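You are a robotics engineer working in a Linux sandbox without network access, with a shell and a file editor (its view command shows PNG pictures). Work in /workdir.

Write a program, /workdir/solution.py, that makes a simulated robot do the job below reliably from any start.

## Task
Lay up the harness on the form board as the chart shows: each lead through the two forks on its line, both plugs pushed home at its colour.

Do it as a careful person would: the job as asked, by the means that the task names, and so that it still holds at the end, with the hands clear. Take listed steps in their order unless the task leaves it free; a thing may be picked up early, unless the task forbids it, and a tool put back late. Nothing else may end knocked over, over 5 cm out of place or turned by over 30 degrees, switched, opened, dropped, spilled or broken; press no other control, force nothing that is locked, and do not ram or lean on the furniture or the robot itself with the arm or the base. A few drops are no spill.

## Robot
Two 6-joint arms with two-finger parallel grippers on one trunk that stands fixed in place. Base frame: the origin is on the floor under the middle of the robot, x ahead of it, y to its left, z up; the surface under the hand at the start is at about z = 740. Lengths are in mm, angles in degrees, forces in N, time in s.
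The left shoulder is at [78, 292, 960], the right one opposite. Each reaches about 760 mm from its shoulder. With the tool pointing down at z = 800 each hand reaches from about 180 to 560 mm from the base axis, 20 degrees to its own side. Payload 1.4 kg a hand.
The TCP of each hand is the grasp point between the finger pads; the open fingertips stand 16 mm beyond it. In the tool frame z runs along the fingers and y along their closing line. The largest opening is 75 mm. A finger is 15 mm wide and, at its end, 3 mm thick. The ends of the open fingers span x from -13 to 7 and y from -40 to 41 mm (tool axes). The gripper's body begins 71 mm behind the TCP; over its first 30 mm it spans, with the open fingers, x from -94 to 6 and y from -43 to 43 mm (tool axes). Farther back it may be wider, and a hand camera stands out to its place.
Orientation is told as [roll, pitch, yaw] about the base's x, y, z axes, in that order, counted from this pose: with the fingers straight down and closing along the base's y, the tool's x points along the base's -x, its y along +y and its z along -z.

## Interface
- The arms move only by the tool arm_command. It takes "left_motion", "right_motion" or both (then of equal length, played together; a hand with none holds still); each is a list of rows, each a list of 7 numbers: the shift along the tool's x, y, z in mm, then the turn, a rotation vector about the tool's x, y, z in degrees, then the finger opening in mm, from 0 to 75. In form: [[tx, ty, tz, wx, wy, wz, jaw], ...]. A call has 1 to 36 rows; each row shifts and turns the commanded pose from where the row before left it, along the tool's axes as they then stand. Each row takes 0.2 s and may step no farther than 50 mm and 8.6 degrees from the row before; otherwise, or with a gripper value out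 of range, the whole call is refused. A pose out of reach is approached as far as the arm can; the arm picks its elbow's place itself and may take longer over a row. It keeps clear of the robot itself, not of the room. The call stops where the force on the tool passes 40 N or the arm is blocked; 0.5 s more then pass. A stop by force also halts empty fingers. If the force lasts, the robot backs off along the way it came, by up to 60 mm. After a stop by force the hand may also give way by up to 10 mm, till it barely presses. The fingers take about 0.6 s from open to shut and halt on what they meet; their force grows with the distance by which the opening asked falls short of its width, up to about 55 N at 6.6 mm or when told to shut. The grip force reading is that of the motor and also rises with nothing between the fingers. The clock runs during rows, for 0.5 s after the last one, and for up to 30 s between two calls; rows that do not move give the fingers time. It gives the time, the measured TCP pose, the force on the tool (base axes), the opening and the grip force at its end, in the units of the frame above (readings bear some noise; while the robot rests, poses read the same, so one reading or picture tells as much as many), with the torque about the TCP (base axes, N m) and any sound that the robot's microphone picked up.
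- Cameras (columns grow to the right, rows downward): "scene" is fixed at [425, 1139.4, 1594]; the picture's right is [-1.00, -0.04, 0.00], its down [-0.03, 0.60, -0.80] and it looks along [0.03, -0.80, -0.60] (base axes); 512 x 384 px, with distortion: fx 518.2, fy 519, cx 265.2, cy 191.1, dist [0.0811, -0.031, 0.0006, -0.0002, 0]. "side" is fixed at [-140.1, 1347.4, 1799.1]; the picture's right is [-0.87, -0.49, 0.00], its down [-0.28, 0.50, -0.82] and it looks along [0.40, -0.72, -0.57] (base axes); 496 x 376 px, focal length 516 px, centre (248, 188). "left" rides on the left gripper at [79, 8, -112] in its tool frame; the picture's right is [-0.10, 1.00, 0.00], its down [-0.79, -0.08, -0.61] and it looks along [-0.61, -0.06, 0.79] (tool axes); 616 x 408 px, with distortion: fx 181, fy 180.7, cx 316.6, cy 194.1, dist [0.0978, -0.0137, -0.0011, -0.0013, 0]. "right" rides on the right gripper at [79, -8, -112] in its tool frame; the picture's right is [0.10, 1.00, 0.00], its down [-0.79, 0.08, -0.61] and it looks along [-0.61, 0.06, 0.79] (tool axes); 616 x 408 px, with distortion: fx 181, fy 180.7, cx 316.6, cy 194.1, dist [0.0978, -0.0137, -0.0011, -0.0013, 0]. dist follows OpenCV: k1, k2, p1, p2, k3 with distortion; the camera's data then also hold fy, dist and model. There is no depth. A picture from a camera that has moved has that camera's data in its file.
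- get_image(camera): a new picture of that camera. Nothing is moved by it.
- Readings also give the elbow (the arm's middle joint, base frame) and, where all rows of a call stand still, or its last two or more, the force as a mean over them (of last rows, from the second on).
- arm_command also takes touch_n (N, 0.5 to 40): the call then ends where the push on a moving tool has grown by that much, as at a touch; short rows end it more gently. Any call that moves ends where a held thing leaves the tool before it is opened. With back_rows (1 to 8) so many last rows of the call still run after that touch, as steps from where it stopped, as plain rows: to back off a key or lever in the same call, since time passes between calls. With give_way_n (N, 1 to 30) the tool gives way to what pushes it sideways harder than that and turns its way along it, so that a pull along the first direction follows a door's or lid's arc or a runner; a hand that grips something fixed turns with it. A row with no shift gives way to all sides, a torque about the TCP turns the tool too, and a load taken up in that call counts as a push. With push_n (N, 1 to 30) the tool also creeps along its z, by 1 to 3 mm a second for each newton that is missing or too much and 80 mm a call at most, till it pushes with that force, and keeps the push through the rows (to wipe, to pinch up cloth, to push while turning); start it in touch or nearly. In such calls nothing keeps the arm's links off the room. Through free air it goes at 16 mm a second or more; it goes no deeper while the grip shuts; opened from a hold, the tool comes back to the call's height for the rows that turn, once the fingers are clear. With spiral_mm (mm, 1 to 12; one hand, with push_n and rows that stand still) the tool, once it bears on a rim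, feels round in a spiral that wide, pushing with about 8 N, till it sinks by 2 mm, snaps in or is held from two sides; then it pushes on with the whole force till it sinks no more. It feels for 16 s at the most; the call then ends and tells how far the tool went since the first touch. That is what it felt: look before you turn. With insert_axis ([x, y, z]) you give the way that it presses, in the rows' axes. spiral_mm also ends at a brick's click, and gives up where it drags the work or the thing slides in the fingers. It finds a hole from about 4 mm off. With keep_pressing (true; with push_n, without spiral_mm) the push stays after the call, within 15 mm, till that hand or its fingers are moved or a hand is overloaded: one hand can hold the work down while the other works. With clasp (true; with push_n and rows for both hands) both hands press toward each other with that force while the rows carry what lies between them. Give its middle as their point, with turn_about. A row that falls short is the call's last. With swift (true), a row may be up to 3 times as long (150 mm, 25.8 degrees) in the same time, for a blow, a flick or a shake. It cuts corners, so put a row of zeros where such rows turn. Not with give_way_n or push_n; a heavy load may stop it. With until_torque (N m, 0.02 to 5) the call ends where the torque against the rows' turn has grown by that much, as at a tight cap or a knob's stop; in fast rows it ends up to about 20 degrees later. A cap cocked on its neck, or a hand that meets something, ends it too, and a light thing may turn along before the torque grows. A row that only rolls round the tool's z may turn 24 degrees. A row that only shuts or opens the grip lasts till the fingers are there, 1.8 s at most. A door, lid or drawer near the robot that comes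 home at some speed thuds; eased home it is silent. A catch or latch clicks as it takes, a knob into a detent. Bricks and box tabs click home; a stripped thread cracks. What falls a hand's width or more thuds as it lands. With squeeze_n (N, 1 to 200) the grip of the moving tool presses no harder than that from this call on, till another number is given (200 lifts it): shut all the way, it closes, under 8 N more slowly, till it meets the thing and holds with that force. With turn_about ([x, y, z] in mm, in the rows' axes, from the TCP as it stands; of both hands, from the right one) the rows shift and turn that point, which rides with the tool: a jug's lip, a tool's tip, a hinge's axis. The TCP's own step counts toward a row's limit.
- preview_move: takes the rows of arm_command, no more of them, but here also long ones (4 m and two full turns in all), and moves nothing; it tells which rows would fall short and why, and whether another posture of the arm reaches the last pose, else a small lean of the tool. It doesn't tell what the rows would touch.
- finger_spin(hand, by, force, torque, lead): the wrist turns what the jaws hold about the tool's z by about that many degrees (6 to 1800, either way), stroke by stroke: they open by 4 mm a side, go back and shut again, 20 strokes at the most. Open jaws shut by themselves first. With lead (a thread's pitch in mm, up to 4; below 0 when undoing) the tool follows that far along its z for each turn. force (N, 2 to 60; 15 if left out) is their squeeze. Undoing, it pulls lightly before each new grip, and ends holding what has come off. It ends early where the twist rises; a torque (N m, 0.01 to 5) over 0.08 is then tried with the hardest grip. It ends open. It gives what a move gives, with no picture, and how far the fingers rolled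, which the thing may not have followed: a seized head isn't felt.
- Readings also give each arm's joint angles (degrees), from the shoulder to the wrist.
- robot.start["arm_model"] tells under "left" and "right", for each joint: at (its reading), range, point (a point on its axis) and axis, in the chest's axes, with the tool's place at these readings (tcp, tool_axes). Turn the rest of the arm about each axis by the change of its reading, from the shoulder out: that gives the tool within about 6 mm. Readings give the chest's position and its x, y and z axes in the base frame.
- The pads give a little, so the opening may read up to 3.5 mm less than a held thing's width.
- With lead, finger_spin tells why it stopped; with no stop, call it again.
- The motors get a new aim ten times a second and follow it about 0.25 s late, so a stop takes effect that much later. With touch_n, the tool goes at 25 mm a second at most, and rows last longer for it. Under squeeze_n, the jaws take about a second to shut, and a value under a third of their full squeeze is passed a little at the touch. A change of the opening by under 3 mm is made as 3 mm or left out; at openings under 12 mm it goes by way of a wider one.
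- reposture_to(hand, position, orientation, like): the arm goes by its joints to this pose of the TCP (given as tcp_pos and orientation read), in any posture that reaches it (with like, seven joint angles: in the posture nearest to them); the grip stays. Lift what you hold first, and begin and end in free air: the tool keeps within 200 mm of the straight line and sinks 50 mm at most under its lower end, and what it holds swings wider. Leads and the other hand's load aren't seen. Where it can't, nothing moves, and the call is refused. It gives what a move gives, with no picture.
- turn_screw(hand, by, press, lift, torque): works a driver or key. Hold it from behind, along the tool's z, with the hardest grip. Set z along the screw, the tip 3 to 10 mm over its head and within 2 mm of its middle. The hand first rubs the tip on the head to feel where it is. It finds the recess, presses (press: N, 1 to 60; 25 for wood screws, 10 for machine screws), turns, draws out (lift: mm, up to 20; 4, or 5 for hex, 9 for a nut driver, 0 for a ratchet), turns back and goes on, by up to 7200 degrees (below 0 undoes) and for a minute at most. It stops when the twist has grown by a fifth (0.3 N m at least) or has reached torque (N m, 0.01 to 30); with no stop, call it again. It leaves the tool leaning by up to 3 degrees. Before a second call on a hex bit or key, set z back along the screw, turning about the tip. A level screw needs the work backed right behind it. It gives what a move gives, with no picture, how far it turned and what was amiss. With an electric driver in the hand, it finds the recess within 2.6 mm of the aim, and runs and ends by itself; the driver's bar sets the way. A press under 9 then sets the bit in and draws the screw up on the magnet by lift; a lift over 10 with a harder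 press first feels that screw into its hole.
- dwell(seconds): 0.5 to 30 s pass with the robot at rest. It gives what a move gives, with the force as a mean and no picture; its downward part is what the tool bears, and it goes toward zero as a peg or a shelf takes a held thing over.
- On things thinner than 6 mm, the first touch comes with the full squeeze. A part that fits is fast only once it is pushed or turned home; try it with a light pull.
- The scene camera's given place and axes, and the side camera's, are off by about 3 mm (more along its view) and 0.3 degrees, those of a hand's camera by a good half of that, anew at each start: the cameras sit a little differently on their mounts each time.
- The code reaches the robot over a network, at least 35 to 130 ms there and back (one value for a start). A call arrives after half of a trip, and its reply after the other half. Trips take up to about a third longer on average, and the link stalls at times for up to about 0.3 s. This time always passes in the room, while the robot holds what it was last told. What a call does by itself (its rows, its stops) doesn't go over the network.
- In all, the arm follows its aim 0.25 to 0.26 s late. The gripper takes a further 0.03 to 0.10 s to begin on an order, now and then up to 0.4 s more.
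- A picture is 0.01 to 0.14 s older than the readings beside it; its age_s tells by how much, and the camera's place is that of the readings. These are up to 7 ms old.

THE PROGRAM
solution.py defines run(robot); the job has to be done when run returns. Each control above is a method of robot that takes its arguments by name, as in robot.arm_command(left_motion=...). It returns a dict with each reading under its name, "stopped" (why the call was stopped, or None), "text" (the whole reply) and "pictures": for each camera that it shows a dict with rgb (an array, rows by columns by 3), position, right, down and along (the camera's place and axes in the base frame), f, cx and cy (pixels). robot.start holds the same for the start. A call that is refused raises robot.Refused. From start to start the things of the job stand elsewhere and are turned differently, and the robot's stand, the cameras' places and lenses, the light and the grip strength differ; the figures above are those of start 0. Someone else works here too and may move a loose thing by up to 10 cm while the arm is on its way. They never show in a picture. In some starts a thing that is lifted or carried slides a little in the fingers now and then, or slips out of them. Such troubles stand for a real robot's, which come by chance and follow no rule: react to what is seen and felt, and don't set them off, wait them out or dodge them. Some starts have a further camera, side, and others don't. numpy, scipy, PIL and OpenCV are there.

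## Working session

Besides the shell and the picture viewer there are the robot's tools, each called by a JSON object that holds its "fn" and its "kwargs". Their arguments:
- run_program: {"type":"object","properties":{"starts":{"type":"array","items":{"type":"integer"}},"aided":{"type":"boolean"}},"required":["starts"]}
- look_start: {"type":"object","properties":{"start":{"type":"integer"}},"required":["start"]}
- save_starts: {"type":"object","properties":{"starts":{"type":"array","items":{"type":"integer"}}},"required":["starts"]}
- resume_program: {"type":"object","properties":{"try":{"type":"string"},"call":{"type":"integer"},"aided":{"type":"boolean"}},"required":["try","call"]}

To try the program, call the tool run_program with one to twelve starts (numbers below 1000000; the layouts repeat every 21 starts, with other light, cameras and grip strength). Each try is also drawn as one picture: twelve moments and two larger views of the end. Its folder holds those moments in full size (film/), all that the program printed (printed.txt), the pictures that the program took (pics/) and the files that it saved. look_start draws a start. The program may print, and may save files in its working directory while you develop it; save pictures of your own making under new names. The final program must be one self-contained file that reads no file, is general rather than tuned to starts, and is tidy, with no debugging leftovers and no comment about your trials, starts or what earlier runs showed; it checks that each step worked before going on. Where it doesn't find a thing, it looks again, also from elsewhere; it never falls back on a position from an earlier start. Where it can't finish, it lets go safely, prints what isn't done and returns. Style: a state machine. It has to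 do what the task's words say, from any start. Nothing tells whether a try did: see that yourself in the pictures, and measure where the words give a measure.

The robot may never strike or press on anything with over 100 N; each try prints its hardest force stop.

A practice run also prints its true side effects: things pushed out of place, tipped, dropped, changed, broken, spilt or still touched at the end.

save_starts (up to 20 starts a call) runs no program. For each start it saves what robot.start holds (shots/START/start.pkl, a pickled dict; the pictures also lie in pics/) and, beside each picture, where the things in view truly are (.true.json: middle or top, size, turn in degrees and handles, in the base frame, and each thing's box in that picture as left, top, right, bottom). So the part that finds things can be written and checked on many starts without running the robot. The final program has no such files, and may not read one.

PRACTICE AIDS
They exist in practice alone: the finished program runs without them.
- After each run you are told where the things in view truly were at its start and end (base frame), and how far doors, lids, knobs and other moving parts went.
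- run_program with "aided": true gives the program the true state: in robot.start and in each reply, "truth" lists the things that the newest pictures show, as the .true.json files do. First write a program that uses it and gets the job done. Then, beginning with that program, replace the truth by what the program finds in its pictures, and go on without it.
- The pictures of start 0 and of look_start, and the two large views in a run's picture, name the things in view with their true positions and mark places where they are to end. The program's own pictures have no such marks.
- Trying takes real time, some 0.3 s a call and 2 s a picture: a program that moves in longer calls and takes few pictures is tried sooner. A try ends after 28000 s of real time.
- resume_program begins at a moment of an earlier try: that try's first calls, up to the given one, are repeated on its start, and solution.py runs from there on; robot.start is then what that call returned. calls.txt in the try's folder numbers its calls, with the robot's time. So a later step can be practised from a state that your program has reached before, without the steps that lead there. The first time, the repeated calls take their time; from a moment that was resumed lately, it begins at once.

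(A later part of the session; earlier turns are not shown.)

```bash
cd /workdir; cat src/h_*.py; cat dev/mk.sh dev/main.py dev/trace.py
```

```text
# ---------------------------------------------------------------- the job, as a state machine

# How far before the board's middle a lead is laid out, and how far apart the hands keep.
LANE, HAND_GAP = 145.0, 310.0
STEPS_PER_LEAD = 44


class Setback(Exception):
    """A carrying move was stopped, or a plug is no longer held."""


class Job:
    """Each state is a method that does its step, checks it and returns the next state."""

    def __init__(self, robot):
        self.rig = Rig(robot)
        self.leads, self.waiting, self.caught, self.routed, self.done = {}, [], set(), set(), set()
        self.colour, self.ends, self.steps, self.swapped, self.dragging = None, [], 0, False, False

    def run(self):
        state = self.find_the_board
        while state:
            trace("STATE", None, state.__name__, self.colour)
            self.steps += 1
            try:
                state = state()
            except (Setback, self.rig.robot.Refused):
                state = self.take_stock
            if self.steps > STEPS_PER_LEAD and state != self.next_lead:
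                state, self.steps = self.give_up_lead, 0

    # ---- helpers

    def those(self, state):
        return [end for end in self.ends if end.state == state]

    def carry(self, *stages, stride):
        if not self.rig.move(*stages, stride=stride):
            raise Setback

    def check_holds(self):
        if not all([end.check_hold() for end in self.those(HELD)]):
            raise Setback

    def lane_spot(self, end, out):
        """Where a plug lies in front of the board, so far out to its hand's side."""
        middle = np.array([self.rig.board[0, 3] - LANE, 0, TABLE_HEIGHT + BODY_HALF[2]])
        return facing(middle + out * end.arm.outward, end.arm.outward)

    def put_down(self, spots):
        """Lowers the held plugs to their spots and lets go of those that want a better grip."""
        self.carry({end.arm: end.eased(shifted(spot, 16 * Z), 25) for end, spot in spots.items()}, stride=20)
        for end, spot in spots.items():
            if not end.square:
                self.carry({end.arm: end.eased(shifted(spot, 1.5 * Z), 25)}, stride=6)
                end.let_go()
                end.state, end.lying, end.misses = LOOSE, spot, 0

    def aloft(self):
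        """How high over the board the lower of the held plugs is."""
        return min(end.plug[2, 3] for end in self.those(HELD)) - self.rig.board[2, 3]

    def lookouts(self):
        """Pairs of poses from which the hands survey the table on both sides of the board."""
        for x, y, lean in ((400, 330, 0), (540, 380, 25), (520, 230, 25), (420, 500, 0), (540, 500, 30)):
            yield {arm: pose(np.array([x, 0, 930]) + y * arm.outward,
                             turn(-lean * Y) @ turn(-90 * arm.outward[1] * Z) @ DOWN) for arm in self.rig.arms}

    # ---- states

    def find_the_board(self):
        rig = self.rig
        views = {name: View(rig.robot.start["pictures"][name]) for name in rig.fixed}
        for lookout in (*self.lookouts(), None):
            boards = {name: find_board(view) for name, view in views.items()}
            found = [board for board in boards.values() if board is not None]
            if found or not lookout:
                break
            rig.move(lookout)
            views = {name: rig.picture(name) for name in rig.fixed}
        if not found:
            return self.finish
        x, y = np.mean([board[:2, 3] for board in found], 0)
        yaw = np.mean([turn_of(board[:3, :3])[2] for board in found])
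        rig.board = pose((x, y, TABLE_HEIGHT + BOARD_THICKNESS), turn(yaw * Z))
        for name, board in boards.items():
            if board is not None:
                rig.fixed[name] = rig.board @ inv(board) @ views[name].camera
        return self.calibrate

    def calibrate(self):
        """Finds how each camera sits on its hand, by the fingertips, and each arm's error, by the board."""
        rig = self.rig
        views, tips = {arm: [] for arm in rig.arms}, {}
        for count, (x, y) in enumerate(((-150, 150), (-110, 175), (-135, 200), (-95, 155), (-165, 185))):
            rig.move({arm: rig.board @ pose(np.array([x, 0, 125]) + y * arm.outward, turn(-15 * Y) @ DOWN)
                      for arm in rig.arms})
            for arm in rig.arms:
                views[arm].append(rig.shoot(arm))
                tips[arm] = fingertips(views[arm], arm.mount, WIDEST)
            if count > 0 and all(tip is not None for tip in tips.values()):
                break
        for arm in rig.arms:
            if tips[arm] is not None:
                arm.mount = shifted(arm.mount, np.clip(TIPS_SEEN - tips[arm], -7, 7))
            arm.white = np.median([view.white for view in views[arm]], 0)
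            for view in views[arm]:
                rig.place(arm, view)
            trace("tips", None, tips[arm], [view.counts for view in views[arm]])
        return self.survey

    def survey(self):
        """Looks along both sides of the board to see in which order the leads come free.

        Each lead has a second turn, in which it is checked once more or tried again.
        One that is caught in the chart's fold is left alone: pulling it would drag the chart along."""
        rig, views = self.rig, []
        for x, y in ((-130, 120), (-130, -120), (130, -120), (130, 120)):
            points = {arm: apply(rig.board, (x, y, 110) + 170 * arm.outward) for arm in rig.arms}
            rig.move({arm: reaching(arm, within_reach(arm, point)) for arm, point in points.items()})
            views += [rig.look(arm) for arm in rig.arms]
        rig.move(next(self.lookouts()))
        order, self.caught = trace_leads(views, rig.board)
        self.waiting = 2 * [colour for colour in order if colour not in self.caught]
        self.leads = {colour: [End(rig, colour, index) for index in (0, 1)] for colour in COLOURS}
        return self.next_lead

    def next_lead(self):
        if not self.waiting:
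            return self.finish
        self.colour, self.steps, self.swapped, self.dragging = self.waiting.pop(0), 0, False, False
        self.ends = self.leads[self.colour]
        for end in self.ends:
            end.lying, end.misses = None, 0
        return self.inspect_plugs if self.those(SEATED) else self.locate

    def locate(self):
        """Looks for the loose plugs whose places aren't known, from more and more places."""
        rig = self.rig
        missing = [end for end in self.those(LOOSE) if end.lying is None]
        if not missing:
            return self.pick
        known = [end.plug for end in self.ends if end not in missing]
        free = [end.arm for end in self.those(LOOSE)]
        sightings = []
        for lookout in (None, *self.lookouts()):
            if lookout:
                for arm in free:
                    rig.travel(arm, lookout[arm])
            for view in [rig.overview(name) for name in rig.fixed] + [rig.look(arm) for arm in free]:
                sightings.append(find_plugs(view, rig.board, self.colour))
            plugs = likeliest_plugs(sightings, known, LEAD_LENGTH[self.colour])
            if plugs:
                for end, plug in zip(missing, sorted(plugs, key=lambda p: -p[1, 3])):
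                    other = next(p for p in known + plugs if p is not plug)
                    end.lying = pointing_away(plug, other, LEAD_LENGTH[self.colour])
                    trace("found", end, plug[:3, 3], turn_of(plug[:3, :3])[2].round(), end.lying is not plug)
                return self.pick
        return self.hoist if self.those(HELD) else self.give_up_lead

    def pick(self):
        """Takes the loose plugs, the easier first, each in its hand.

        After misses any grip will do that carries the plug to a better place.
        If neither hand can take its plug, they try each other's."""
        first, second = self.ends
        plans = {end: end.plan() for end in self.those(LOOSE)}
        for end in sorted(plans, key=lambda end: plans[end][0]):
            _, grip, square = plans[end]
            if self.those(HELD) and first.plug[1, 3] - second.plug[1, 3] < HAND_GAP:
                break
            tries = 2 if self.those(HELD) and not square else 5
            square = square and end.misses < 2
            trace("plan", end, square, grip is not None and rt(grip))
            other = self.ends[1 - end.index]
            if other.state == LOOSE and norm((other.arm.tool - end.lying)[:2, 3]) < HAND_GAP + 50:
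                self.rig.park(other.arm)
            end.berth = end.lying if square else None
            if grip is not None and end.misses < tries and not end.pick(grip, square):
                end.misses += 1
                return self.pick if end.lying is not None else self.locate
        if self.those(HELD):
            return self.hoist if self.those(LOOSE) else self.lift
        if self.swapped:
            return self.give_up_lead
        self.rig.park(*self.rig.arms)
        first.lying, second.lying, first.misses, second.misses, self.swapped = second.lying, first.lying, 1, 1, True
        return self.pick

    def hoist(self):
        """Lifts the lead by its one held plug till it hangs free, and pays it out in front of the board.

        Every other time it is drawn on a little, which turns a free plug that has fallen askew into line."""
        (held,), (free,) = self.those(HELD), self.those(LOOSE)
        rig, arm, length = self.rig, held.arm, LEAD_LENGTH[self.colour]
        rig.park(free.arm)
        start = arm.tool[:3, 3] + 90 * Z
        foot = start - length / 2 * arm.outward if free.lying is None else free.lying[:3, 3]
        hanging, clear = TABLE_HEIGHT + length - 10, TABLE_HEIGHT + length + 90
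        over = within_reach(arm, np.r_[foot[:2], hanging])
        landing = self.lane_spot(held, 130 - length / 2)[:3, 3] * (1, 1, 0) + 15 * X
        rise = [start + (over - start) * (1 - np.cos(a), 1 - np.cos(a), np.sin(a)) for a in np.radians((25, 50, 70, 90))]
        self.carry({arm: shifted(arm.tool, 40 * Z)}, *[{arm: reaching(arm, point)} for point in rise], stride=18)
        trace("hang", held)
        self.carry(*[{arm: reaching(arm, point)} for point in (within_reach(arm, np.r_[over[:2], clear]), landing + clear * Z)], stride=10)
        trace("hang", held)
        self.check_holds()
        spot = self.lane_spot(held, 100 + length / 2 + 75 * self.dragging)
        touch, low = landing + hanging * Z, spot[:3, 3] + 120 * Z
        self.carry(*[{arm: reaching(arm, touch + (low - touch) * share)} for share in np.linspace(0, 1, 6)], stride=14)
        self.check_holds()
        free.lying, free.misses, self.dragging = None, 0, not self.dragging
        self.put_down({held: spot})
        return self.locate

    def lift(self):
        """Raises both plugs till the lead between them hangs above the forks."""
        span = norm((self.ends[0].plug - self.ends[1].plug)[:2, 3])
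        sag = np.sqrt(max(0, LEAD_LENGTH[self.colour] ** 2 - span ** 2)) / 2
        height = self.rig.board[2, 3] + np.clip(sag + 30, 135, 260)
        self.routed.discard(self.colour)
        self.carry({end.arm: shifted(end.arm.tool, 30 * Z) for end in self.ends},
                   {end.arm: end.eased(shifted(end.plug, (height - end.plug[2, 3]) * Z)) for end in self.ends}, stride=20)
        self.check_holds()
        return self.lay if all(end.square for end in self.ends) else self.set_down

    def set_down(self):
        """Lays the lead out where its plugs can be gripped squarely: back where it lay, or in front of the board."""
        length, spots = LEAD_LENGTH[self.colour], {end: end.berth for end in self.ends}
        first, second = spots.values()
        if first is None or second is None or abs(norm((first - second)[:3, 3]) - length + 20) > 30:
            spots = {end: self.lane_spot(end, length / 2 - 10) for end in self.ends}
        self.carry({end.arm: end.eased(shifted(spots[end], (self.aloft() + 5) * Z)) for end in self.ends}, stride=25)
        self.check_holds()
        self.put_down(spots)
        return self.pick

    def lay(self):
        """Lowers the lead, held by both plugs, into its two forks, and brings the first plug before its socket.

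        The second plug swings round its fork at full stretch, so that no slack drapes over another socket."""
        board, (first, second) = self.rig.board, self.ends
        places = {end: board @ laying_poses(self.colour)[end.index] for end in self.ends}

        def over(height):
            return {end.arm: end.eased(shifted(places[end], height * Z)) for end in self.ends}

        self.carry(over(max(85, self.aloft() - 50)), over(85), stride=25)
        self.check_holds()
        self.carry(over(75), over(0), stride=12)
        fork = apply(board, np.r_[FORKS[LINES[self.colour][1]], 0])
        laid, way = (places[second][:3, 3] - fork) * (1, 1, 0), unit((second.socket[:3, 3] - fork) * (1, 1, 0))

        def stretched(length, way):
            return second.eased(facing(fork + length * way + 58 * Z, way))

        used = norm(apply(inv(board), first.socket[:3, 3])[:2] - FORKS[0]) + norm(FORKS[1] - FORKS[0]) + 15
        self.carry({second.arm: stretched(norm(laid) + 4, unit(unit(laid) + way))}, {second.arm: stretched(norm(laid) + 4, way)},
                   {first.arm: first.tool_for(shifted(first.before_socket(18), 22 * Z)),
                    second.arm: stretched(LEAD_LENGTH[self.colour] - used, way)}, stride=10)
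        return self.plug_in

    def plug_in(self):
        """Brings the next held plug before its socket and pushes it home."""
        end = self.those(HELD)[0]
        self.carry({end.arm: end.tool_for(shifted(end.before_socket(18), (22, 32)[end.index] * Z))},
                   {end.arm: end.tool_for(end.before_socket(18))}, stride=10)
        for _ in range(3):
            if not (end.check_hold() and end.holds_boot()):
                break
            if end.insert():
                return self.plug_in if self.those(HELD) else self.release
        end.square = False
        return self.take_stock

    def release(self):
        for end in self.those(HOME):
            end.let_go()
            end.state = SEATED
        return self.inspect_plugs

    def inspect_plugs(self):
        """Looks whether both plugs sit home; one that doesn't is drawn out and plugged in anew."""
        faulty = [end for end in self.ends if end.state != SEATED or not end.sits_home()]
        if not faulty:
            return self.next_lead if self.colour in self.done else self.inspect_forks
        self.done.discard(self.colour)
        for end in faulty:
            if end.state == SEATED:
                end.take_back()
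        return self.plug_in if all(end.state == HELD for end in faulty) else self.take_stock

    def inspect_forks(self):
        """Looks from several places whether the lead runs through both its forks."""
        rig, arm, views = self.rig, self.rig.arms[0], []
        if self.colour not in self.routed:
            rig.park(rig.arms[1])
            for x, y in ((-60, 90), (30, 90), (45, -40), (-55, -40)):
                rig.travel(arm, reaching(arm, apply(rig.board, (x, y, 100))))
                views.append(rig.look(arm))
                trace("survey", self.ends[0], views[-1], self.ends[0].socket, 0.0)
            rig.park(arm)
            if any([misses_fork(views, rig.board, self.colour, fork) for fork in FORKS[[0, LINES[self.colour][1]]]]):
                return self.take_stock
        self.routed.add(self.colour)
        self.done.add(self.colour)
        return self.next_lead

    def take_stock(self):
        """After a setback, sees what the hands still hold, frees the plugs from their sockets and starts afresh."""
        for end in self.those(HOME):
            end.unplug()
        for end in self.those(HELD):
            end.check_hold()
        for end in self.those(LOOSE):
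            end.let_go()
            end.lying, end.misses = None, 0
        for end in self.those(SEATED):
            end.take_back()
        return self.give_up_lead if self.those(SEATED) else self.locate if self.those(LOOSE) else self.lift

    def give_up_lead(self):
        """Lets go of the lead; what hangs free of the board is laid down in front of it first."""
        if self.those(HELD) and self.aloft() > 70:
            for end in self.ends:
                end.square = False
            with contextlib.suppress(Setback):
                self.put_down({end: self.lane_spot(end, LEAD_LENGTH[self.colour] / 2 - 10) for end in self.those(HELD)})
        for end in self.those(HELD) + self.those(HOME):
            end.let_go()
            end.state = SEATED if end.state == HOME else LOOSE
        self.rig.park(*self.rig.arms)
        return self.next_lead

    def finish(self):
        if self.leads:
            self.rig.park(*self.rig.arms)
        for colour in COLOURS:
            if colour not in self.done:
                print(f"Not done: the {colour} lead" + (", which is caught in the chart." if colour in self.caught else "."))


def run(robot):
    Job(robot).run()
#!/bin/bash
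cd /workdir; cat src/[a-z]*.py dev/trace.py "$@" > solution.py; python3 -m py_compile solution.py


def run(robot):
    robot=Spy(robot); job=Job(robot)
    try:
        job.run()
        robot.get_image(camera='scene')
        if robot.truth:
            out=''
            for col in COLOURS:
                for i,S in enumerate(socket_poses(col)):
                    S=pose([530,50*round(job.rig.board[1,3]/50),752])@S; t=robot.plug(col,S[:3,3])
                    out+=f" {col[0]}{'AB'[i]} "+('?' if not t else f"{apply(inv(S),t['centre'])[1]-2:.0f}")
            note(out)
        say(' '.join(l.split(' ',2)[2] for l in robot.lines if ' fork ' in l))
        note('calls',robot.n,'time',round(job.rig.arms[0].time),'states',sum('STATE' in l for l in robot.lines))
    finally: robot.dump()
import pickle,time
np.set_printoptions(precision=1,suppress=True,linewidth=200)
SPY=None
VAR={}
class Spy:
    def __init__(s,robot):
        global SPY; SPY=s
        s.robot=robot; s.start=robot.start; s.Refused=robot.Refused; s.log=[]; s.truth=robot.start.get('truth'); s.n=0; s.t0=time.time(); s.ev=[]; s.lines=[]
    def __getattr__(s,name):
        f=getattr(s.robot,name)
        def g(**kw):
            r=f(**kw); s.n+=1
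            if r.get('truth'): s.truth=r['truth']
            s.log.append((name,kw,{k:v for k,v in r.items() if k!='pictures'}))
            if name!='get_image' and name!='preview_move':
                ex=[l for l in r['text'].split('\n') if l.split(':')[0] not in r and 'joints allow' not in l]
                ex+=[f'{k}: {v}' for k,v in r.items() if 'reach' in k]
                if r['stopped'] or ex or r.get('heard') not in (None,'snap'): say('   #',s.n,r['stopped'],[x[:150] for x in ex],r.get('heard'))
            return r
        return g
    def dump(s): open('trace.txt','w').write('\n'.join(s.lines)+'\n'); pickle.dump(s.log,open('log.pkl','wb')); pickle.dump(s.ev,open('ev.pkl','wb')); print('real',round(time.time()-s.t0))
    def plug(s,col,near):
        if not s.truth: return None
        T=s.truth['things'] if isinstance(s.truth,dict) else s.truth
        T=[t for t in T if t['name']==col+' plug']
        return min(T,key=lambda t:norm(np.array(t['centre'])-near)) if T else None
def tplug(t):
    R=turn(t['yaw']*Z); return pose(np.array(t['centre'])+[0,0,.5]-2*R[:,1],R)
R0=np.array([[0,1,0],[1,0,0],[0,0,-1.]])
def rt(G): return f"{np.degrees(np.arctan2(G[0,2],-G[2,2])):.0f}/{np.degrees(np.arcsin(G[1,2])):.0f}"
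def trace(tag,e,*a):
    name=e.colour[0]+'AB'[e.index] if hasattr(e,'index') else ''
    if tag=='settle': SPY.lines.append(f'{SPY.n} ~ {a[0]}'); return
    if a and isinstance(a[0],View):
        v,p,s=a[:3]; t=SPY.plug(e.colour,p[:3,3]); H=inv(v.tool)@p
        SPY.ev.append((SPY.n,tag,e.colour,e.index,v.camera,v.tool,p,s,t,e.rig.board))
        d=''
        off=e.rig.board[:3,3]-[530,50*round(e.rig.board[1,3]/50),752]; TB=pose(e.rig.board[:3,3]-off); p=TB@inv(e.rig.board)@p
        if t: d=f"err {apply(p,[0,2,0])-t['centre']} y{(np.degrees(np.arctan2(-p[0,1],p[1,1]))-t['yaw']+180)%360-180:.0f} p{180-np.degrees(np.arccos(p[2,1]))-t['tilt']:.0f}"
        if t and tag=='nose':
            ax=turn(t['yaw']*Z)@turn((t['tilt']-90)*X)@Y; d+=f" TRUE {apply(inv(TB@inv(e.rig.board)@e.socket),t['centre']+24*ax)-14*Y} p{t['tilt']-90}"
        h=f"boot {apply(H,BOOT)} {turn_of(H[:3,:3]@R0)} w {e.arm.width}" if tag in('shut','hold') else ''
        say(SPY.n,tag,name,v.counts,f'{s:.2f}',h,d,*[round(float(x),1) if isinstance(x,float) else x for x in a[3:]])
    else: say(SPY.n,tag,name,*a)
def say(*a): SPY.lines.append(' '.join(map(str,a)))
def note(*a): say(*a); print(*a)
```

```bash
cd /workdir; grep -v ' ~ ' runs/047_start39/trace.txt | awk -v a=205 -v b=272 '{n=($1=="#")?$2:$1} n>=a && n<=b' | cut -c1-170
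```

```text
206 survey gA (221, 244) 0.00  err [ 0.  -0.2  0. ] y0 p1
207 fork  g 0.69@6,4 0.45@4,72
207 fork  g 1.00@2,12 0.79@12,2
207 STATE  next_lead green
207 STATE  locate blue
211 found bA [646.7   1.2 747.5] 0.0 False
211 found bB [ 621.3 -614.8  747.5] 20.0 True
211 STATE  pick blue
211 plan bA False False
211 plan bB False False
213 STATE  pick blue
213 plan bB False 25/0
216 sight bB (155, 204) 0.40  err [-1.3 -0.   0.5] y6 p0 0.3
218 sight bB (137, 185) 0.62  err [-0.6  0.2  0.4] y-1 p1 0.2
220 low bB [ 1.6 -0.2  4.2]
224 shut bB (83, 113) 0.70 boot [ 4.2 -1.1 10.2] [32.9  2.3 -2.6] w 6.7 err [-2.   0.8  0.6] y-1 p2 [-1.3 -1.3  2.5]
224 STATE  hoist blue
228 hang bB
   # 229 stopped in row 36 (right hand): the arm was blocked; the commanded pose is now the measured one [] None
   # 230 stopped in row 4 (right hand): the arm was blocked; the commanded pose is now the measured one [] None
230 STATE  take_stock blue
231 hold bB (0, 0) 0.15 boot [ 4.2 -1.1 10.2] [32.9  2.3 -2.6] w 6.6 err [-11.9   5.5   9.7] y177 p1
   # 234 stopped in row 4 (right hand): the arm was blocked (hand on something outside); the commanded pose is now the measured one [] None
236 STATE  locate blue
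   # 244 None [] thud
266 found bA [ 403.7 -159.3  747.5] -160.0 False
266 found bB [ 516.3 -299.8  759.5] -180.0 False
266 STATE  pick blue
266 plan bB True 0/0
268 sight bB (136, 157) 0.68  err [ -1.1   5.2 -20. ] y179 p6 0.1
268 STATE  pick blue
268 plan bA False False
269 plan bB False False
269 STATE  give_up_lead blue
271 STATE  next_lead blue
271 STATE  locate yellow
```

```bash
cd /workdir; ls runs/047_start39 runs/047_start39/film; cat dev/ims.py; cat dev/calls.py; python3 dev/calls.py 047_start39 right 224 237; python3 dev/calls.py 047_start39 left 224 237
```

```text
runs/047_start39:
calls.txt
ev.pkl
film
film.png
log.pkl
pics
printed.txt
solution.py
trace.txt

runs/047_start39/film:
00_0s.png
01_31s.png
02_70s.png
03_120s.png
04_162s.png
05_229s.png
06_306s.png
07_364s.png
08_468s.png
09_584s.png
10_627s.png
11_665s.png
exec(open('/workdir/dev/lib.py').read())
d=sys.argv[1]; M=picmap(d); ims=[]; z=float(sys.argv[2])
for n in sys.argv[3:]:
    n=min(M,key=lambda k:abs(k-int(n))); im=np.array(Image.open(M[n]).convert('RGB')); im=cv2.resize(im,(int(616*z),int(408*z)),interpolation=cv2.INTER_CUBIC)
    cv2.putText(im,str(n),(5,20),0,0.7,(255,0,255),2); ims.append(im)
save(tile(ims,max(1,int(1900/616/z))),'/workdir/tmp/m.png')
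import pickle,sys,numpy as np
np.set_printoptions(precision=1,suppress=True,linewidth=200)
L=pickle.load(open(f'/workdir/runs/{sys.argv[1]}/log.pkl','rb')); side=sys.argv[2]
for n in range(int(sys.argv[3]),int(sys.argv[4])+1):
    name,kw,r=L[n-1]
    if 'time' not in r: continue
    m=kw.get(side+'_motion')
    print(n,name,len(m) if m else kw.get('camera',''),'t',r['time'],'p',np.array(r[side+'_tcp_pos']),'o',np.array(r[side+'_orientation']),'q',np.delete(r[side+'_joint angles'],2),'F',np.array(r[side+'_contact_force']),'w',r[side+'_gripper_width'],(r['stopped'] or '')[:60])
    if len(sys.argv)>5 and m and str(n) in sys.argv[5:]: print(np.array(m))
225 arm_command  t 298.0 p [650.9  -5.3 779. ] o [ 31.3   5.1 -90.6] q [ 25.4  73.9  41.9  33.8  99.2 114.9] F [-1.3 -1.5  2.8] w 6.7 
226 arm_command 36 t 305.8 p [633.  -60.8 991.6] o [-44.9 -34.6  82.1] q [ 26.4  41.   63.3  21.5  93.7 -42.9] F [1.3 0.1 0.3] w 6.7 
227 arm_command 36 t 313.5 p [ 611.7 -423.9 1336.9] o [-98.8   0.9  79.9] q [ -7.5  15.4  68.6  -2.8  92.5 -91.3] F [ 0.  -0.3  0.3] w 6.6 
228 arm_command 12 t 316.5 p [ 595.6 -608.1 1361. ] o [-126.1    1.6   62. ] q [-25.5  36.1  57.4 -39.6  91.1 -92.7] F [-2.5  1.6 -1.1] w 6.6 
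229 arm_command 36 t 324.8 p [ 482.1 -377.  1465.3] o [-136.6    1.4   83. ] q [ -4.    0.1  88.6 -45.2  91.1 -93.1] F [-0.9 -0.3  0. ] w 6.6 stopped in row 36 (right hand): the arm was blocked; the com
230 arm_command 4 t 326.7 p [ 482.4 -377.2 1464.9] o [-136.4    1.4   83. ] q [ -4.    0.1  88.6 -45.1  91.1 -93.1] F [-0.4 -0.4 -0.3] w 6.6 stopped in row 4 (right hand): the arm was blocked; the comm
232 arm_command  t 328.3 p [ 482.5 -377.2 1464.9] o [-136.4    1.4   83. ] q [ -4.    0.1  88.6 -45.1  91.1 -93.1] F [ 0.   1.  -0.2] w 6.6 
233 arm_command  t 330.3 p [ 482.5 -377.2 1464.8] o [-136.4    1.4   83. ] q [ -4.    0.1  88.6 -45.1  91.1 -93.1] F [ 0.7 -0.3 -0.2] w 6.6 
234 arm_command 4 t 332.3 p [ 483.4 -377.1 1464.2] o [-136.2    1.4   82.9] q [ -4.    0.1  88.6 -44.8  91.1 -93.1] F [0.  0.9 0. ] w 16.6 stopped in row 4 (right hand): the arm was blocked (hand on 
235 arm_command 4 t 333.7 p [ 483.4 -377.1 1464.2] o [-136.2    1.4   82.9] q [ -4.    0.1  88.6 -44.8  91.1 -93.1] F [0.1 0.3 0. ] w 16.6 
236 arm_command 6 t 335.5 p [ 477.5 -374.3 1490.9] o [-135.5    0.7   83.2] q [ -3.4   0.4  81.3 -37.3  91.9 -92.9] F [-1.2 -1.2 -1.8] w 16.6 
225 arm_command 3 t 298.0 p [378.3 475.8 931. ] o [ -2.5  -0.7 -76.4] q [-22.2  21.2  90.4  70.9  89.7 -98.7] F [-0.4  0.4  0.3] w 15.7 
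226 arm_command  t 305.8 p [378.  476.3 931.2] o [ -2.4  -0.7 -76.3] q [-22.3  21.1  90.5  70.9  89.7 -98.6] F [ 1.6  0.2 -0.9] w 15.7 
227 arm_command  t 313.5 p [378.  476.2 931.3] o [ -2.4  -0.7 -76.3] q [-22.3  21.1  90.5  70.9  89.6 -98.7] F [0.8 0.8 0. ] w 15.7 
228 arm_command  t 316.5 p [377.9 476.2 931.4] o [ -2.4  -0.7 -76.3] q [-22.3  21.1  90.5  70.9  89.6 -98.7] F [ 0.3 -0.6 -0.3] w 15.7 
229 arm_command  t 324.8 p [377.9 476.1 931.4] o [ -2.4  -0.7 -76.3] q [-22.3  21.1  90.5  70.9  89.7 -98.6] F [-0.2  0.8  1. ] w 15.7 stopped in row 36 (right hand): the arm was blocked; the com
230 arm_command  t 326.7 p [377.9 476.1 931.4] o [ -2.4  -0.7 -76.3] q [-22.3  21.1  90.5  70.9  89.7 -98.6] F [ 0.2 -0.3 -0.2] w 15.7 stopped in row 4 (right hand): the arm was blocked; the comm
232 arm_command 4 t 328.3 p [377.9 476.1 931.4] o [ -2.4  -0.7 -76.3] q [-22.3  21.1  90.5  70.9  89.7 -98.6] F [0.8 0.2 0.1] w 15.7 
233 arm_command 7 t 330.3 p [378.8 473.6 982.7] o [ -2.4  -0.7 -76.5] q [-21.9  20.6  79.5  82.4  89.6 -98.4] F [-0.4 -0.5 -0.2] w 15.7 
234 arm_command  t 332.3 p [379.  474.1 982.7] o [ -2.3  -0.7 -76.5] q [-21.9  20.6  79.5  82.3  89.7 -98.5] F [0.5 0.2 0.1] w 15.7 stopped in row 4 (right hand): the arm was blocked (hand on 
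235 arm_command  t 333.7 p [379.  474.  982.7] o [ -2.3  -0.7 -76.5] q [-21.9  20.6  79.5  82.4  89.6 -98.5] F [ 0.2 -1.   0.1] w 15.7 
236 arm_command  t 335.5 p [379.  474.  982.7] o [ -2.3  -0.7 -76.5] q [-21.9  20.6  79.5  82.4  89.6 -98.5] F [0.  0.9 0.1] w 15.7 
```

View /workdir/runs/047_start39/film.png

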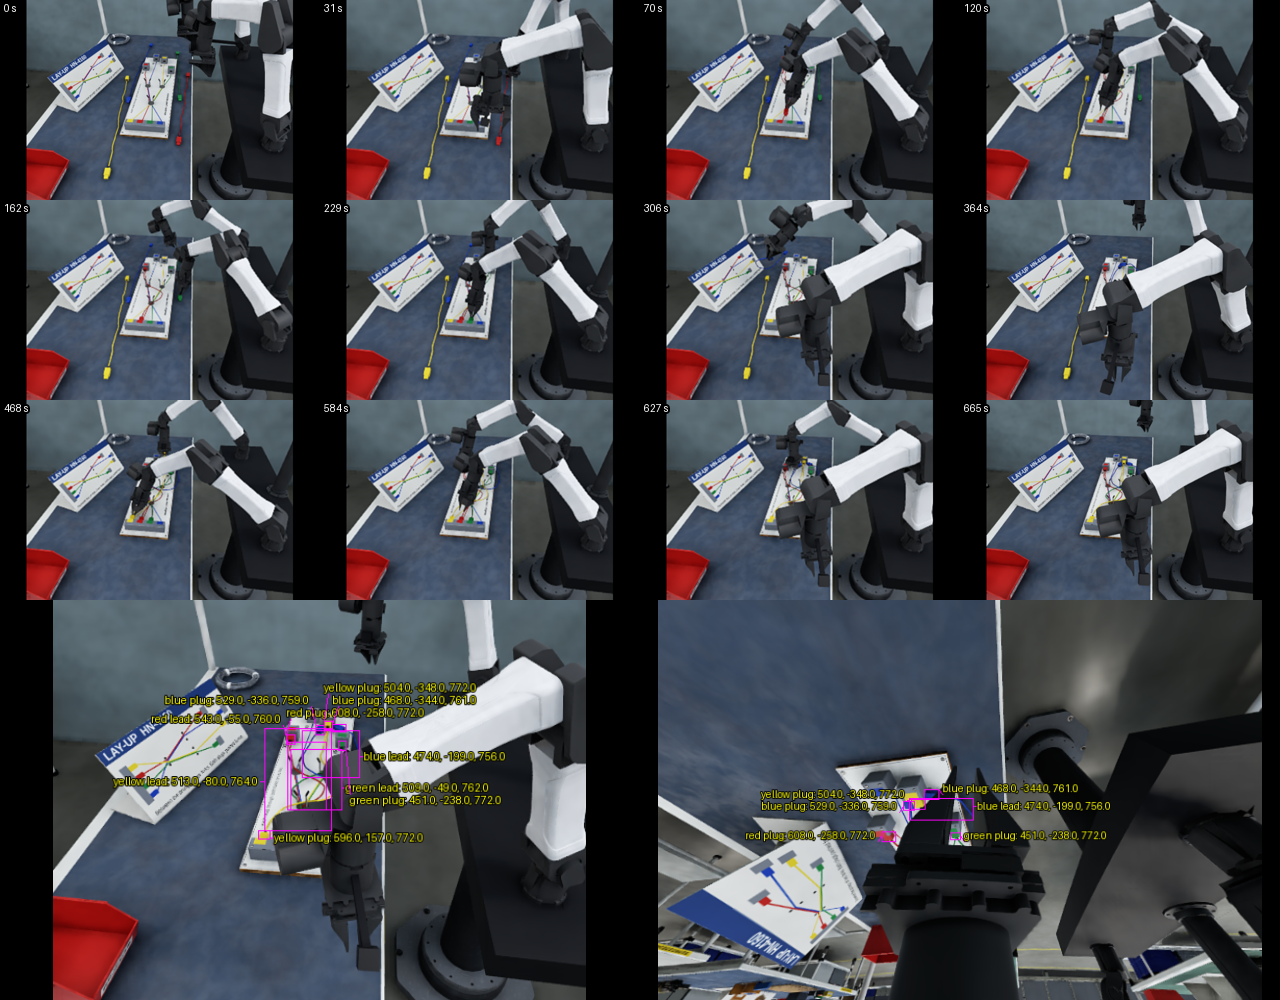

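```bash
cd /workdir; python3 dev/ims.py 047_start39 1.5 231 237; python3 - <<'E'
import pickle,glob,numpy as np
np.set_printoptions(precision=1,suppress=True,linewidth=200)
L=pickle.load(open('runs/047_start39/log.pkl','rb'))
for n in (229,230,234): print(L[n-1][2]['text'][:1500]); print(np.array(L[n-1][1].get('right_motion'))[-6:])
S=pickle.load(open('shots/0/start.pkl','rb'))
print(S['arm_model']['right']['range'])
for f in sorted(glob.glob('runs/04[3-7]_*/log.pkl')):
    L=pickle.load(open(f,'rb'))
    for side in ('left','right'):
        Q=np.array([r[side+'_joint angles']+r[side+'_tcp_pos'] for _,_,r in L if 'time' in r and side+'_joint angles' in r])
        if Q[:,1].min()<2 or Q[:,9].max()>1300: print(f,side,Q[Q[:,1].argmin()],Q[Q[:,9].argmax()])
E
```

```text
time: 324.8
left_tcp_pos: [377.9, 476.1, 931.4]
left_orientation: [-2.4, -0.7, -76.3]
left_contact_force: [-0.2, 0.8, 1.0]
left_torque: [-0.05, 0.01, 0.03]
left_gripper_width: 15.7
left_grip_force: 0.2
left_joint angles: [-22.3, 21.1, 0.0, 90.5, 70.9, 89.7, -98.6]
left_elbow: [165.9, 344.1, 1205.9]
right_tcp_pos: [482.1, -377.0, 1465.3]
right_orientation: [-136.6, 1.4, 83.0]
right_contact_force: [-0.9, -0.3, 0.0]
right_torque: [0.0, 0.03, 0.0]
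right_gripper_width: 6.6
right_grip_force: 51.0
right_joint angles: [-4.0, 0.1, 0.0, 88.6, -45.2, 91.1, -93.1]
right_elbow: [80.0, -301.0, 1223.8]
right joints allow a turn about the tool's z of: [200.0, -20.0]
chest position: [-0.1, -0.0, 959.9]
chest axes: [[1.0, 0.0, 0.0], [0.0, 1.0, 0.0], [0.0, 0.0, 1.0]]
stops so far: 3
stopped in row 36 (right hand): the arm was blocked; the commanded pose is now the measured one
[[-9.  -3.2 -2.5  0.  -0.7  0.9  0. ]
 [-9.1 -3.  -2.4  0.  -0.7  0.9  0. ]
 [-9.1 -3.3 -2.3  0.  -0.7  0.4  0. ]
 [-7.2 -2.7 -2.6 -0.  -0.1  0.9  0. ]
 [-9.2 -2.7 -2.1  0.  -0.7  0.9  0. ]
 [-9.3 -2.5 -2.   0.  -0.7  0.9  0. ]]
time: 326.7
left_tcp_pos: [377.9, 476.1, 931.4]
left_orientation: [-2.4, -0.7, -76.3]
left_contact_force: [0.2, -0.3, -0.2]
left_mean force: [-0.1, 0.09, 0.01]
left_torque: [0.0, 0.03, 0.01]
left_gripper_width: 15.7
left_grip_force: 0.0
left_joint angles: [-22.3, 21.1, 0.0, 90.5, 70.9, 89.7, -98.6]
left_elbow: [165.9, 344.1, 1205.9]
right_tcp_pos: [482.4, -377.2, 1464.9]
right_orientation: [-136.4, 1.4, 83.0]
right_contact_force: [-0.4, -0.4, -0.3]
right_mean force: [0.07, -0.03, -0.16]
right_torque: [-0.04, -0.02, 0.02]
right_gripper_width: 6.6
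right_grip_force: 51.1
right_joint angles: [-4.0, 0.1, 0.0, 88.6, -45.1, 91.1, -93.1]
right_elbow: [80.0, -301.0, 1223.8]
right joints allow a turn about the tool's z of: [200.0, -20.0]
chest position: [-0.1, -0.0, 959.9]
chest axes: [[1.0, 0.0, 0.0], [0.0, 1.0, 0.0], [0.0, 0.0, 1.0]]
stops so far: 4
stopped in row 4 (right hand): the arm was blocked; the commanded pose is now the measured one
[[0. 0. 0. 0. 0. 0. 0.]
 [0. 0. 0. 0. 0. 0. 0.]
 [0. 0. 0. 0. 0. 0. 0.]
 [0. 0. 0. 0. 0. 0. 0.]]
time: 332.3
left_tcp_pos: [379.0, 474.1, 982.7]
left_orientation: [-2.3, -0.7, -76.5]
left_contact_force: [0.5, 0.2, 0.1]
left_mean force: [-0.44, 0.03, -0.82]
left_torque: [0.04, 0.0, 0.02]
left_gripper_width: 15.7
left_grip_force: 0.0
left_joint angles: [-21.9, 20.6, 0.0, 79.5, 82.3, 89.7, -98.5]
left_elbow: [165.0, 342.2, 1207.1]
right_tcp_pos: [483.4, -377.1, 1464.2]
right_orientation: [-136.2, 1.4, 82.9]
right_contact_force: [0.0, 0.9, 0.0]
right_mean force: [0.05, -0.04, -0.38]
right_torque: [0.01, -0.01, -0.01]
right_gripper_width: 16.6
right_grip_force: 0.1
right_joint angles: [-4.0, 0.1, 0.0, 88.6, -44.8, 91.1, -93.1]
right_elbow: [80.0, -301.0, 1223.8]
right joints allow a turn about the tool's z of: [200.0, -20.0]
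chest position: [-0.1, -0.0, 959.9]
chest axes: [[1.0, 0.0, 0.0], [0.0, 1.0, 0.0], [0.0, 0.0, 1.0]]
stops so far: 5
stopped in row 4 (right hand): the arm was blocked (hand on something outside); the commanded pose is now the measured one
[[ 0.  0.  0.  0.  0.  0. 16.]
 [ 0.  0.  0.  0.  0.  0. 16.]
 [ 0.  0.  0.  0.  0.  0. 16.]
 [ 0.  0.  0.  0.  0.  0. 16.]]
[[-148.0, 173.0], [-88.0, 118.0], [0.0, 0.0], [2.0, 175.0], [-88.0, 88.0], [2.0, 178.0], [-118.0, 118.0]]
runs/043_start11/log.pkl right [  49.9   -7.7    0.   133.2   45.5   93.9  -81.6  262.9 -144.1  893.2] [  28.1   10.5    0.    87.7   81.6   89.4   27.7  297.3 -148.1 1003.4]
runs/044_start21/log.pkl left [ 13.6 -14.7   0.  152.    0.8  93.6 -79.5 379.2 278.  893.5] [  24.2    4.2    0.    94.9   80.8   89.5   24.1  281.2  179.4 1003.6]
runs/044_start21/log.pkl right [  16.   -13.5    0.   152.9   -1.6   93.8  -73.   375.6 -264.9  885.1] [ 42.   12.5   0.   90.   77.   89.6  41.8 261.5 -77.4 982.7]
runs/044_start22/log.pkl left [ 14.8  -3.3   0.  129.9  32.7  95.6 -75.6 375.5 277.5 902.1] [ 16.2  13.5   0.   88.9  77.4  90.1  16.2 337.8 206.8 982.2]
runs/044_start22/log.pkl right [  16.4   -2.5    0.   135.4   21.7   97.7  -78.2  386.1 -271.4  886.5] [  59.9   34.6    0.    48.   -29.6   97.7  -95.1  412.5  176.7 1411.4]
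runs/044_start23/log.pkl left [ 16.8 -12.    0.  147.4   7.2  96.5 -78.4 379.1 268.1 894.2] [ -37.5    4.6    0.    88.2   86.6   90.9  -37.3  245.3  479.2 1030.6]
runs/044_start23/log.pkl right [  14.9  -16.4    0.   156.5   -5.8   91.1  -82.3  377.6 -263.9  892.7] [  30.4   15.     0.    81.1   83.8   89.5   30.1  307.3 -127.5 1008.6]
runs/044_start24/log.pkl left [ 19.6  -5.    0.  157.4 -17.7 104.7 -79.4 386.4 273.1 870.1] [ 43.8  16.2   0.   85.4  78.4  90.5  43.4 266.7  62.  982.5]
runs/044_start24/log.pkl right [  16.6  -17.     0.   154.     0.5   95.6  -80.7  371.8 -269.1  896.4] [  25.9    7.1    0.    96.4   76.    89.6   26.   291.4 -164.6  982.5]
runs/044_start26/log.pkl left [ 19.5 -11.3   0.  157.8 -11.5 103.8 -86.6 380.8 274.  887. ] [  59.    32.5    0.    51.7  -31.6   95.   -97.7  410.4 -170.3 1414.7]
runs/044_start26/log.pkl right [  15.   -13.4    0.   149.4    4.1   95.5  -76.5  380.  -275.   895.4] [  15.9   13.1    0.    89.4   77.3   89.5   15.8  335.6 -207.3  982.7]
runs/044_start29/log.pkl left [ 16.6 -12.8   0.  149.7   4.9  97.2 -85.1 379.5 272.  893.6] [ 29.   11.8   0.   91.   77.2  89.3  28.7 300.6 140.1 982.9]
runs/044_start29/log.pkl right [  35.     0.8    0.   127.7   24.1   93.8  -60.4  369.3 -144.1  897.7] [  59.3   30.9    0.    54.   -32.9   95.5  -90.8  406.9  167.7 1413.7]
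runs/044_start30/log.pkl left [ 15.4  -7.9   0.  144.5  10.7  97.5 -80.6 381.3 278.1 884.6] [-33.2   5.    0.   99.2  75.6  90.8 -32.8 262.5 463.7 981. ]
runs/044_start30/log.pkl right [  16.5  -12.4    0.   150.5    2.1   94.2  -81.5  380.9 -262.9  889.9] [  28.1   10.6    0.    91.2   76.7   90.2   28.   304.7 -146.5  987.1]
runs/044_start31/log.pkl left [ 14.1 -13.6   0.  147.    9.8  94.5 -81.1 377.8 277.8 898.5] [ 27.    8.8   0.   94.5  76.4  89.5  27.  295.1 156.4 982.4]
runs/044_start31/log.pkl right [  15.5  -11.7    0.   150.9    0.8   96.6  -79.5  381.2 -275.2  887.3] [  31.5   16.6    0.    85.    78.4   89.6   31.3  311.7 -117.6  982.7]
runs/044_start33/log.pkl left [ 15.8  -7.4   0.  143.   13.1  97.7 -75.8 377.7 277.  884.2] [ 26.6   8.1   0.   95.3  76.5  89.6  26.6 292.4 160.3 982.5]
runs/044_start33/log.pkl right [  18.7  -12.4    0.   157.5  -11.8   98.1  -81.6  381.8 -261.3  887. ] [  29.7   13.2    0.    89.2   77.4   89.4   29.4  304.7 -133.6  982.5]
runs/044_start39/log.pkl left [ 17.7   1.    0.  127.1  33.5  97.2 -73.4 380.3 263.6 894.6] [ 46.1  20.7   0.   79.2  79.7  90.4  45.7 271.5  37.2 983.4]
runs/044_start39/log.pkl right [  18.3  -12.7    0.   146.7    7.6   95.7  -75.6  379.8 -256.3  899.5] [  12.1    7.9    0.    95.9   76.    89.4   12.2  318.2 -233.5  980.7]
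runs/044_start40/log.pkl left [ 10.1  -4.4   0.  133.8  25.6  86.4 -76.1 380.8 275.5 889.6] [-33.1   5.    0.   99.3  75.8  90.9 -32.8 261.9 463.  980.7]
runs/044_start40/log.pkl right [  15.3  -13.3    0.   149.7    4.1   96.8  -80.1  379.9 -277.6  895.3] [  31.2   16.     0.    85.6   78.    89.4   31.1  311.3 -119.3  982.8]
runs/046_start25/log.pkl left [  7.7 -18.    0.  153.1   0.5  82.  -76.7 377.3 276.6 897.6] [-28.2   5.1   0.   99.1  75.7  91.  -28.2 275.5 442.3 981. ]
runs/046_start25/log.pkl right [  16.1  -13.3    0.   155.3   -5.5   98.2  -80.   378.4 -277.5  887.5] [  59.9   30.     0.    56.6  -36.    95.5  -93.8  398.9  165.8 1414.3]
runs/046_start27/log.pkl left [ 17.7 -12.    0.  148.9   5.2 100.  -83.7 380.9 273.2 895.6] [ 29.3  12.4   0.   90.1  77.3  89.3  28.9 302.6 137.1 983.1]
runs/046_start27/log.pkl right [  21.7  -11.3    0.   156.4  -10.2  103.9  -81.5  380.6 -260.7  888.8] [  27.1    8.6    0.    94.8   76.4   89.4   26.7  293.7 -156.4  982.4]
runs/046_start28/log.pkl left [ -37.6    4.7    0.    88.1   86.6   90.8  -37.4  245.9  479.7 1030.6] [  60.    35.7    0.    42.4  -28.1   93.6  -93.4  397.6 -176.7 1437.8]
runs/046_start28/log.pkl right [ -10.6    1.8    0.   157.8  -15.3   81.1  -97.5  368.9 -375.2  819.5] [  60.3   30.5    0.    54.5  -37.5   95.5  -93.4  391.6  161.1 1428.8]
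runs/046_start32/log.pkl left [ 16.5  -1.7   0.  129.1  32.3  95.5 -77.2 379.4 266.5 898.6] [   4.2    4.1    0.    95.5  -29.8   90.2  -91.8  577.4  307.  1325.6]
runs/046_start32/log.pkl right [  25.8   -8.3    0.   146.3    5.5  110.9  -75.2  381.  -254.9  900.3] [  31.3   15.9    0.    85.8   78.1   89.4   30.9  310.1 -119.6  982.9]
runs/046_start34/log.pkl left [ 19.9 -10.7   0.  152.8  -3.1 106.1 -75.2 377.2 277.4 887.7] [  58.5   30.3    0.    55.4  -34.6   95.2  -93.4  410.6 -158.9 1416.5]
runs/046_start34/log.pkl right [  14.5  -11.6    0.   154.8   -6.6   95.8  -82.7  383.9 -278.5  883.5] [  28.3   11.     0.    90.6   77.5   90.2   28.2  303.3 -145.8  987.3]
runs/046_start35/log.pkl left [ 15.7  -3.4   0.  135.1  22.3  97.7 -73.8 383.7 276.1 890.5] [-33.1   5.    0.   99.4  75.7  90.7 -32.8 262.1 462.8 980.1]
runs/046_start35/log.pkl right [  13.6   -2.4    0.   128.4   33.    91.6  -78.9  382.6 -271.5  902. ] [  28.1   10.5    0.    92.5   76.5   89.4   27.9  299.4 -146.6  982.4]
runs/046_start36/log.pkl right [  41.2   -8.     0.    69.4   65.   101.4  -76.5  370.5 -127.  1247.7] [  60.1   36.9    0.    38.4  -23.5   95.7  -88.3  404.3  177.6 1435.4]
runs/046_start37/log.pkl left [ 20.4 -11.7   0.  150.3   1.4 101.3 -76.8 379.3 260.9 893. ] [  41.3   12.     0.    81.8   85.7   89.4   41.2  259.3   84.1 1021.3]
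runs/046_start37/log.pkl right [  18.7  -15.9    0.   156.1   -5.3   97.   -82.2  376.  -260.1  895.1] [ -33.     5.     0.    99.4   75.9   90.9  -33.   261.4 -462.6  980.5]
runs/046_start38/log.pkl left [ 21.8 -11.5   0.  158.5 -14.8 107.3 -76.  378.6 269.8 890.6] [  23.3    3.2    0.    90.6   86.    89.3   23.1  276.5  186.2 1027.2]
runs/046_start38/log.pkl right [  20.8  -15.7    0.   159.9  -13.   102.5  -78.3  373.2 -264.3  894.2] [ -28.3    5.1    0.    99.4   75.6   90.6  -28.1  275.3 -441.3  980. ]
runs/046_start47/log.pkl left [ 16.   -2.9   0.  133.4  27.   97.4 -82.7 381.3 275.6 892.2] [  58.5   28.7    0.    56.3  -33.8   95.2  -98.5  405.6 -151.7 1425. ]
runs/046_start47/log.pkl right [ -11.3    4.8    0.   155.7  -15.4   82.7  -95.1  372.7 -385.3  813.5] [  61.2   36.4    0.    41.   -27.7   94.4  -92.9  390.   182.5 1439. ]
runs/046_start60/log.pkl left [ -6.8  -6.7   0.  132.3  29.7  88.  -97.4 382.8 376.7 911.3] [  58.4   28.     0.    57.8  -33.1   93.2  -93.5  404.3 -158.8 1417.3]
runs/046_start60/log.pkl right [  25.6  -11.9    0.    83.2   65.3   96.4  -80.1  387.9 -211.1 1177.8] [  62.2   37.8    0.    37.6  -33.5   93.7  -96.1  369.1  168.7 1468.2]
runs/047_start25/log.pkl left [ 13.6 -19.1   0.  159.4 -10.5  91.9 -76.  375.4 273.1 898.1] [  61.    30.8    0.    54.1  -36.7   97.   -93.1  390.5 -164.1 1425.9]
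runs/047_start25/log.pkl right [  16.5  -11.9    0.   147.5    7.1   99.2  -76.8  378.9 -277.7  895. ] [  28.6   11.4    0.    90.3   76.8   90.3   28.3  306.7 -142.9  986.8]
runs/047_start26/log.pkl left [ 18.1 -11.5   0.  156.9 -10.5 101.5 -83.3 381.9 274.5 886.3] [  58.9   32.1    0.    52.2  -31.7   94.2  -97.5  408.5 -170.1 1416.3]
runs/047_start26/log.pkl right [  14.6  -10.8    0.   145.7    9.2   94.7  -75.1  379.6 -274.6  891.1] [  15.9   13.1    0.    89.4   77.3   89.5   15.8  335.6 -207.3  982.7]
runs/047_start28/log.pkl left [ -37.6    4.7    0.    88.1   86.6   90.8  -37.4  245.9  479.7 1030.6] [  59.7   37.     0.    39.7  -26.7   93.2  -93.5  399.9 -176.9 1440.6]
runs/047_start28/log.pkl right [ -14.6    2.7    0.   160.5  -20.7   75.2 -105.3  369.1 -379.2  818.7] [  60.5   30.1    0.    55.4  -37.6   95.6  -93.3  390.2  162.5 1426.8]
runs/047_start32/log.pkl left [ 17.6  -1.1   0.  128.7  32.   98.1 -70.  377.8 267.  898.7] [  30.5   14.8    0.    81.8   83.1   89.4   30.1  307.1  127.3 1006.4]
runs/047_start32/log.pkl right [  19.6  -11.5    0.   146.6    7.    99.1  -80.8  384.  -258.4  900.3] [  31.3   15.9    0.    85.8   78.1   89.4   30.9  310.1 -119.6  982.9]
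runs/047_start36/log.pkl left [ 12.9 -16.2   0.  154.8  -2.7  92.1 -79.8 376.8 278.2 892.2] [-23.8   5.9   0.   98.7  75.6  90.7 -23.6 288.2 422.5 979.1]
runs/047_start36/log.pkl right [  18.9   -8.5    0.   146.7    5.6  101.1  -70.   379.  -267.7  884.7] [  16.5   14.1    0.    88.2   77.8   89.6   16.5  337.8 -203.3  982.2]
runs/047_start39/log.pkl left [ 16.5  -2.7   0.  132.1  28.3  94.7 -76.1 378.  264.6 892.1] [ 46.1  20.7   0.   79.2  79.7  90.4  45.7 271.5  37.2 983.4]
runs/047_start39/log.pkl right [  18.5  -13.9    0.   147.6    7.3   95.9  -77.   377.7 -256.5  901.1] [  -3.5    0.4    0.    81.1  -37.2   91.9  -92.9  477.1 -374.6 1491.6]
runs/047_start47/log.pkl left [  -9.4   -3.8    0.   134.5   26.8   85.8 -106.6  382.3  383.8  889.2] [  59.1   31.8    0.    52.6  -31.8   94.2  -97.3  406.9 -170.4 1415.9]
runs/047_start47/log.pkl right [ -11.5    5.     0.   152.2   -8.2   81.5  -97.5  374.  -383.2  813.3] [  60.2   36.7    0.    39.9  -26.5   94.4  -92.3  398.7  177.  1440.2]
runs/047_start57/log.pkl left [ 14.  -16.    0.  155.   -2.9  93.1 -79.8 375.9 275.4 891.4] [-23.8   5.8   0.   98.8  75.6  90.9 -23.6 287.8 422.4 978.8]
runs/047_start57/log.pkl right [  17.7   -9.5    0.   147.5    5.9  100.1  -71.3  376.1 -272.6  884.4] [  25.1    6.6    0.    87.1   86.3   89.6   25.1  285.9 -172.3 1026.3]
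runs/047_start60/log.pkl left [ 15.6  -3.3   0.  133.7  26.1  96.1 -75.5 378.4 273.5 890.7] [ 42.3  13.2   0.   89.3  77.4  90.5  42.  263.5  77.2 981.8]
runs/047_start60/log.pkl right [  19.5  -14.9    0.   148.8    6.3   94.2  -78.4  374.9 -246.9  900.5] [  55.2   29.2    0.    52.1  -38.8   94.6  -97.3  414.   109.2 1464.5]
```

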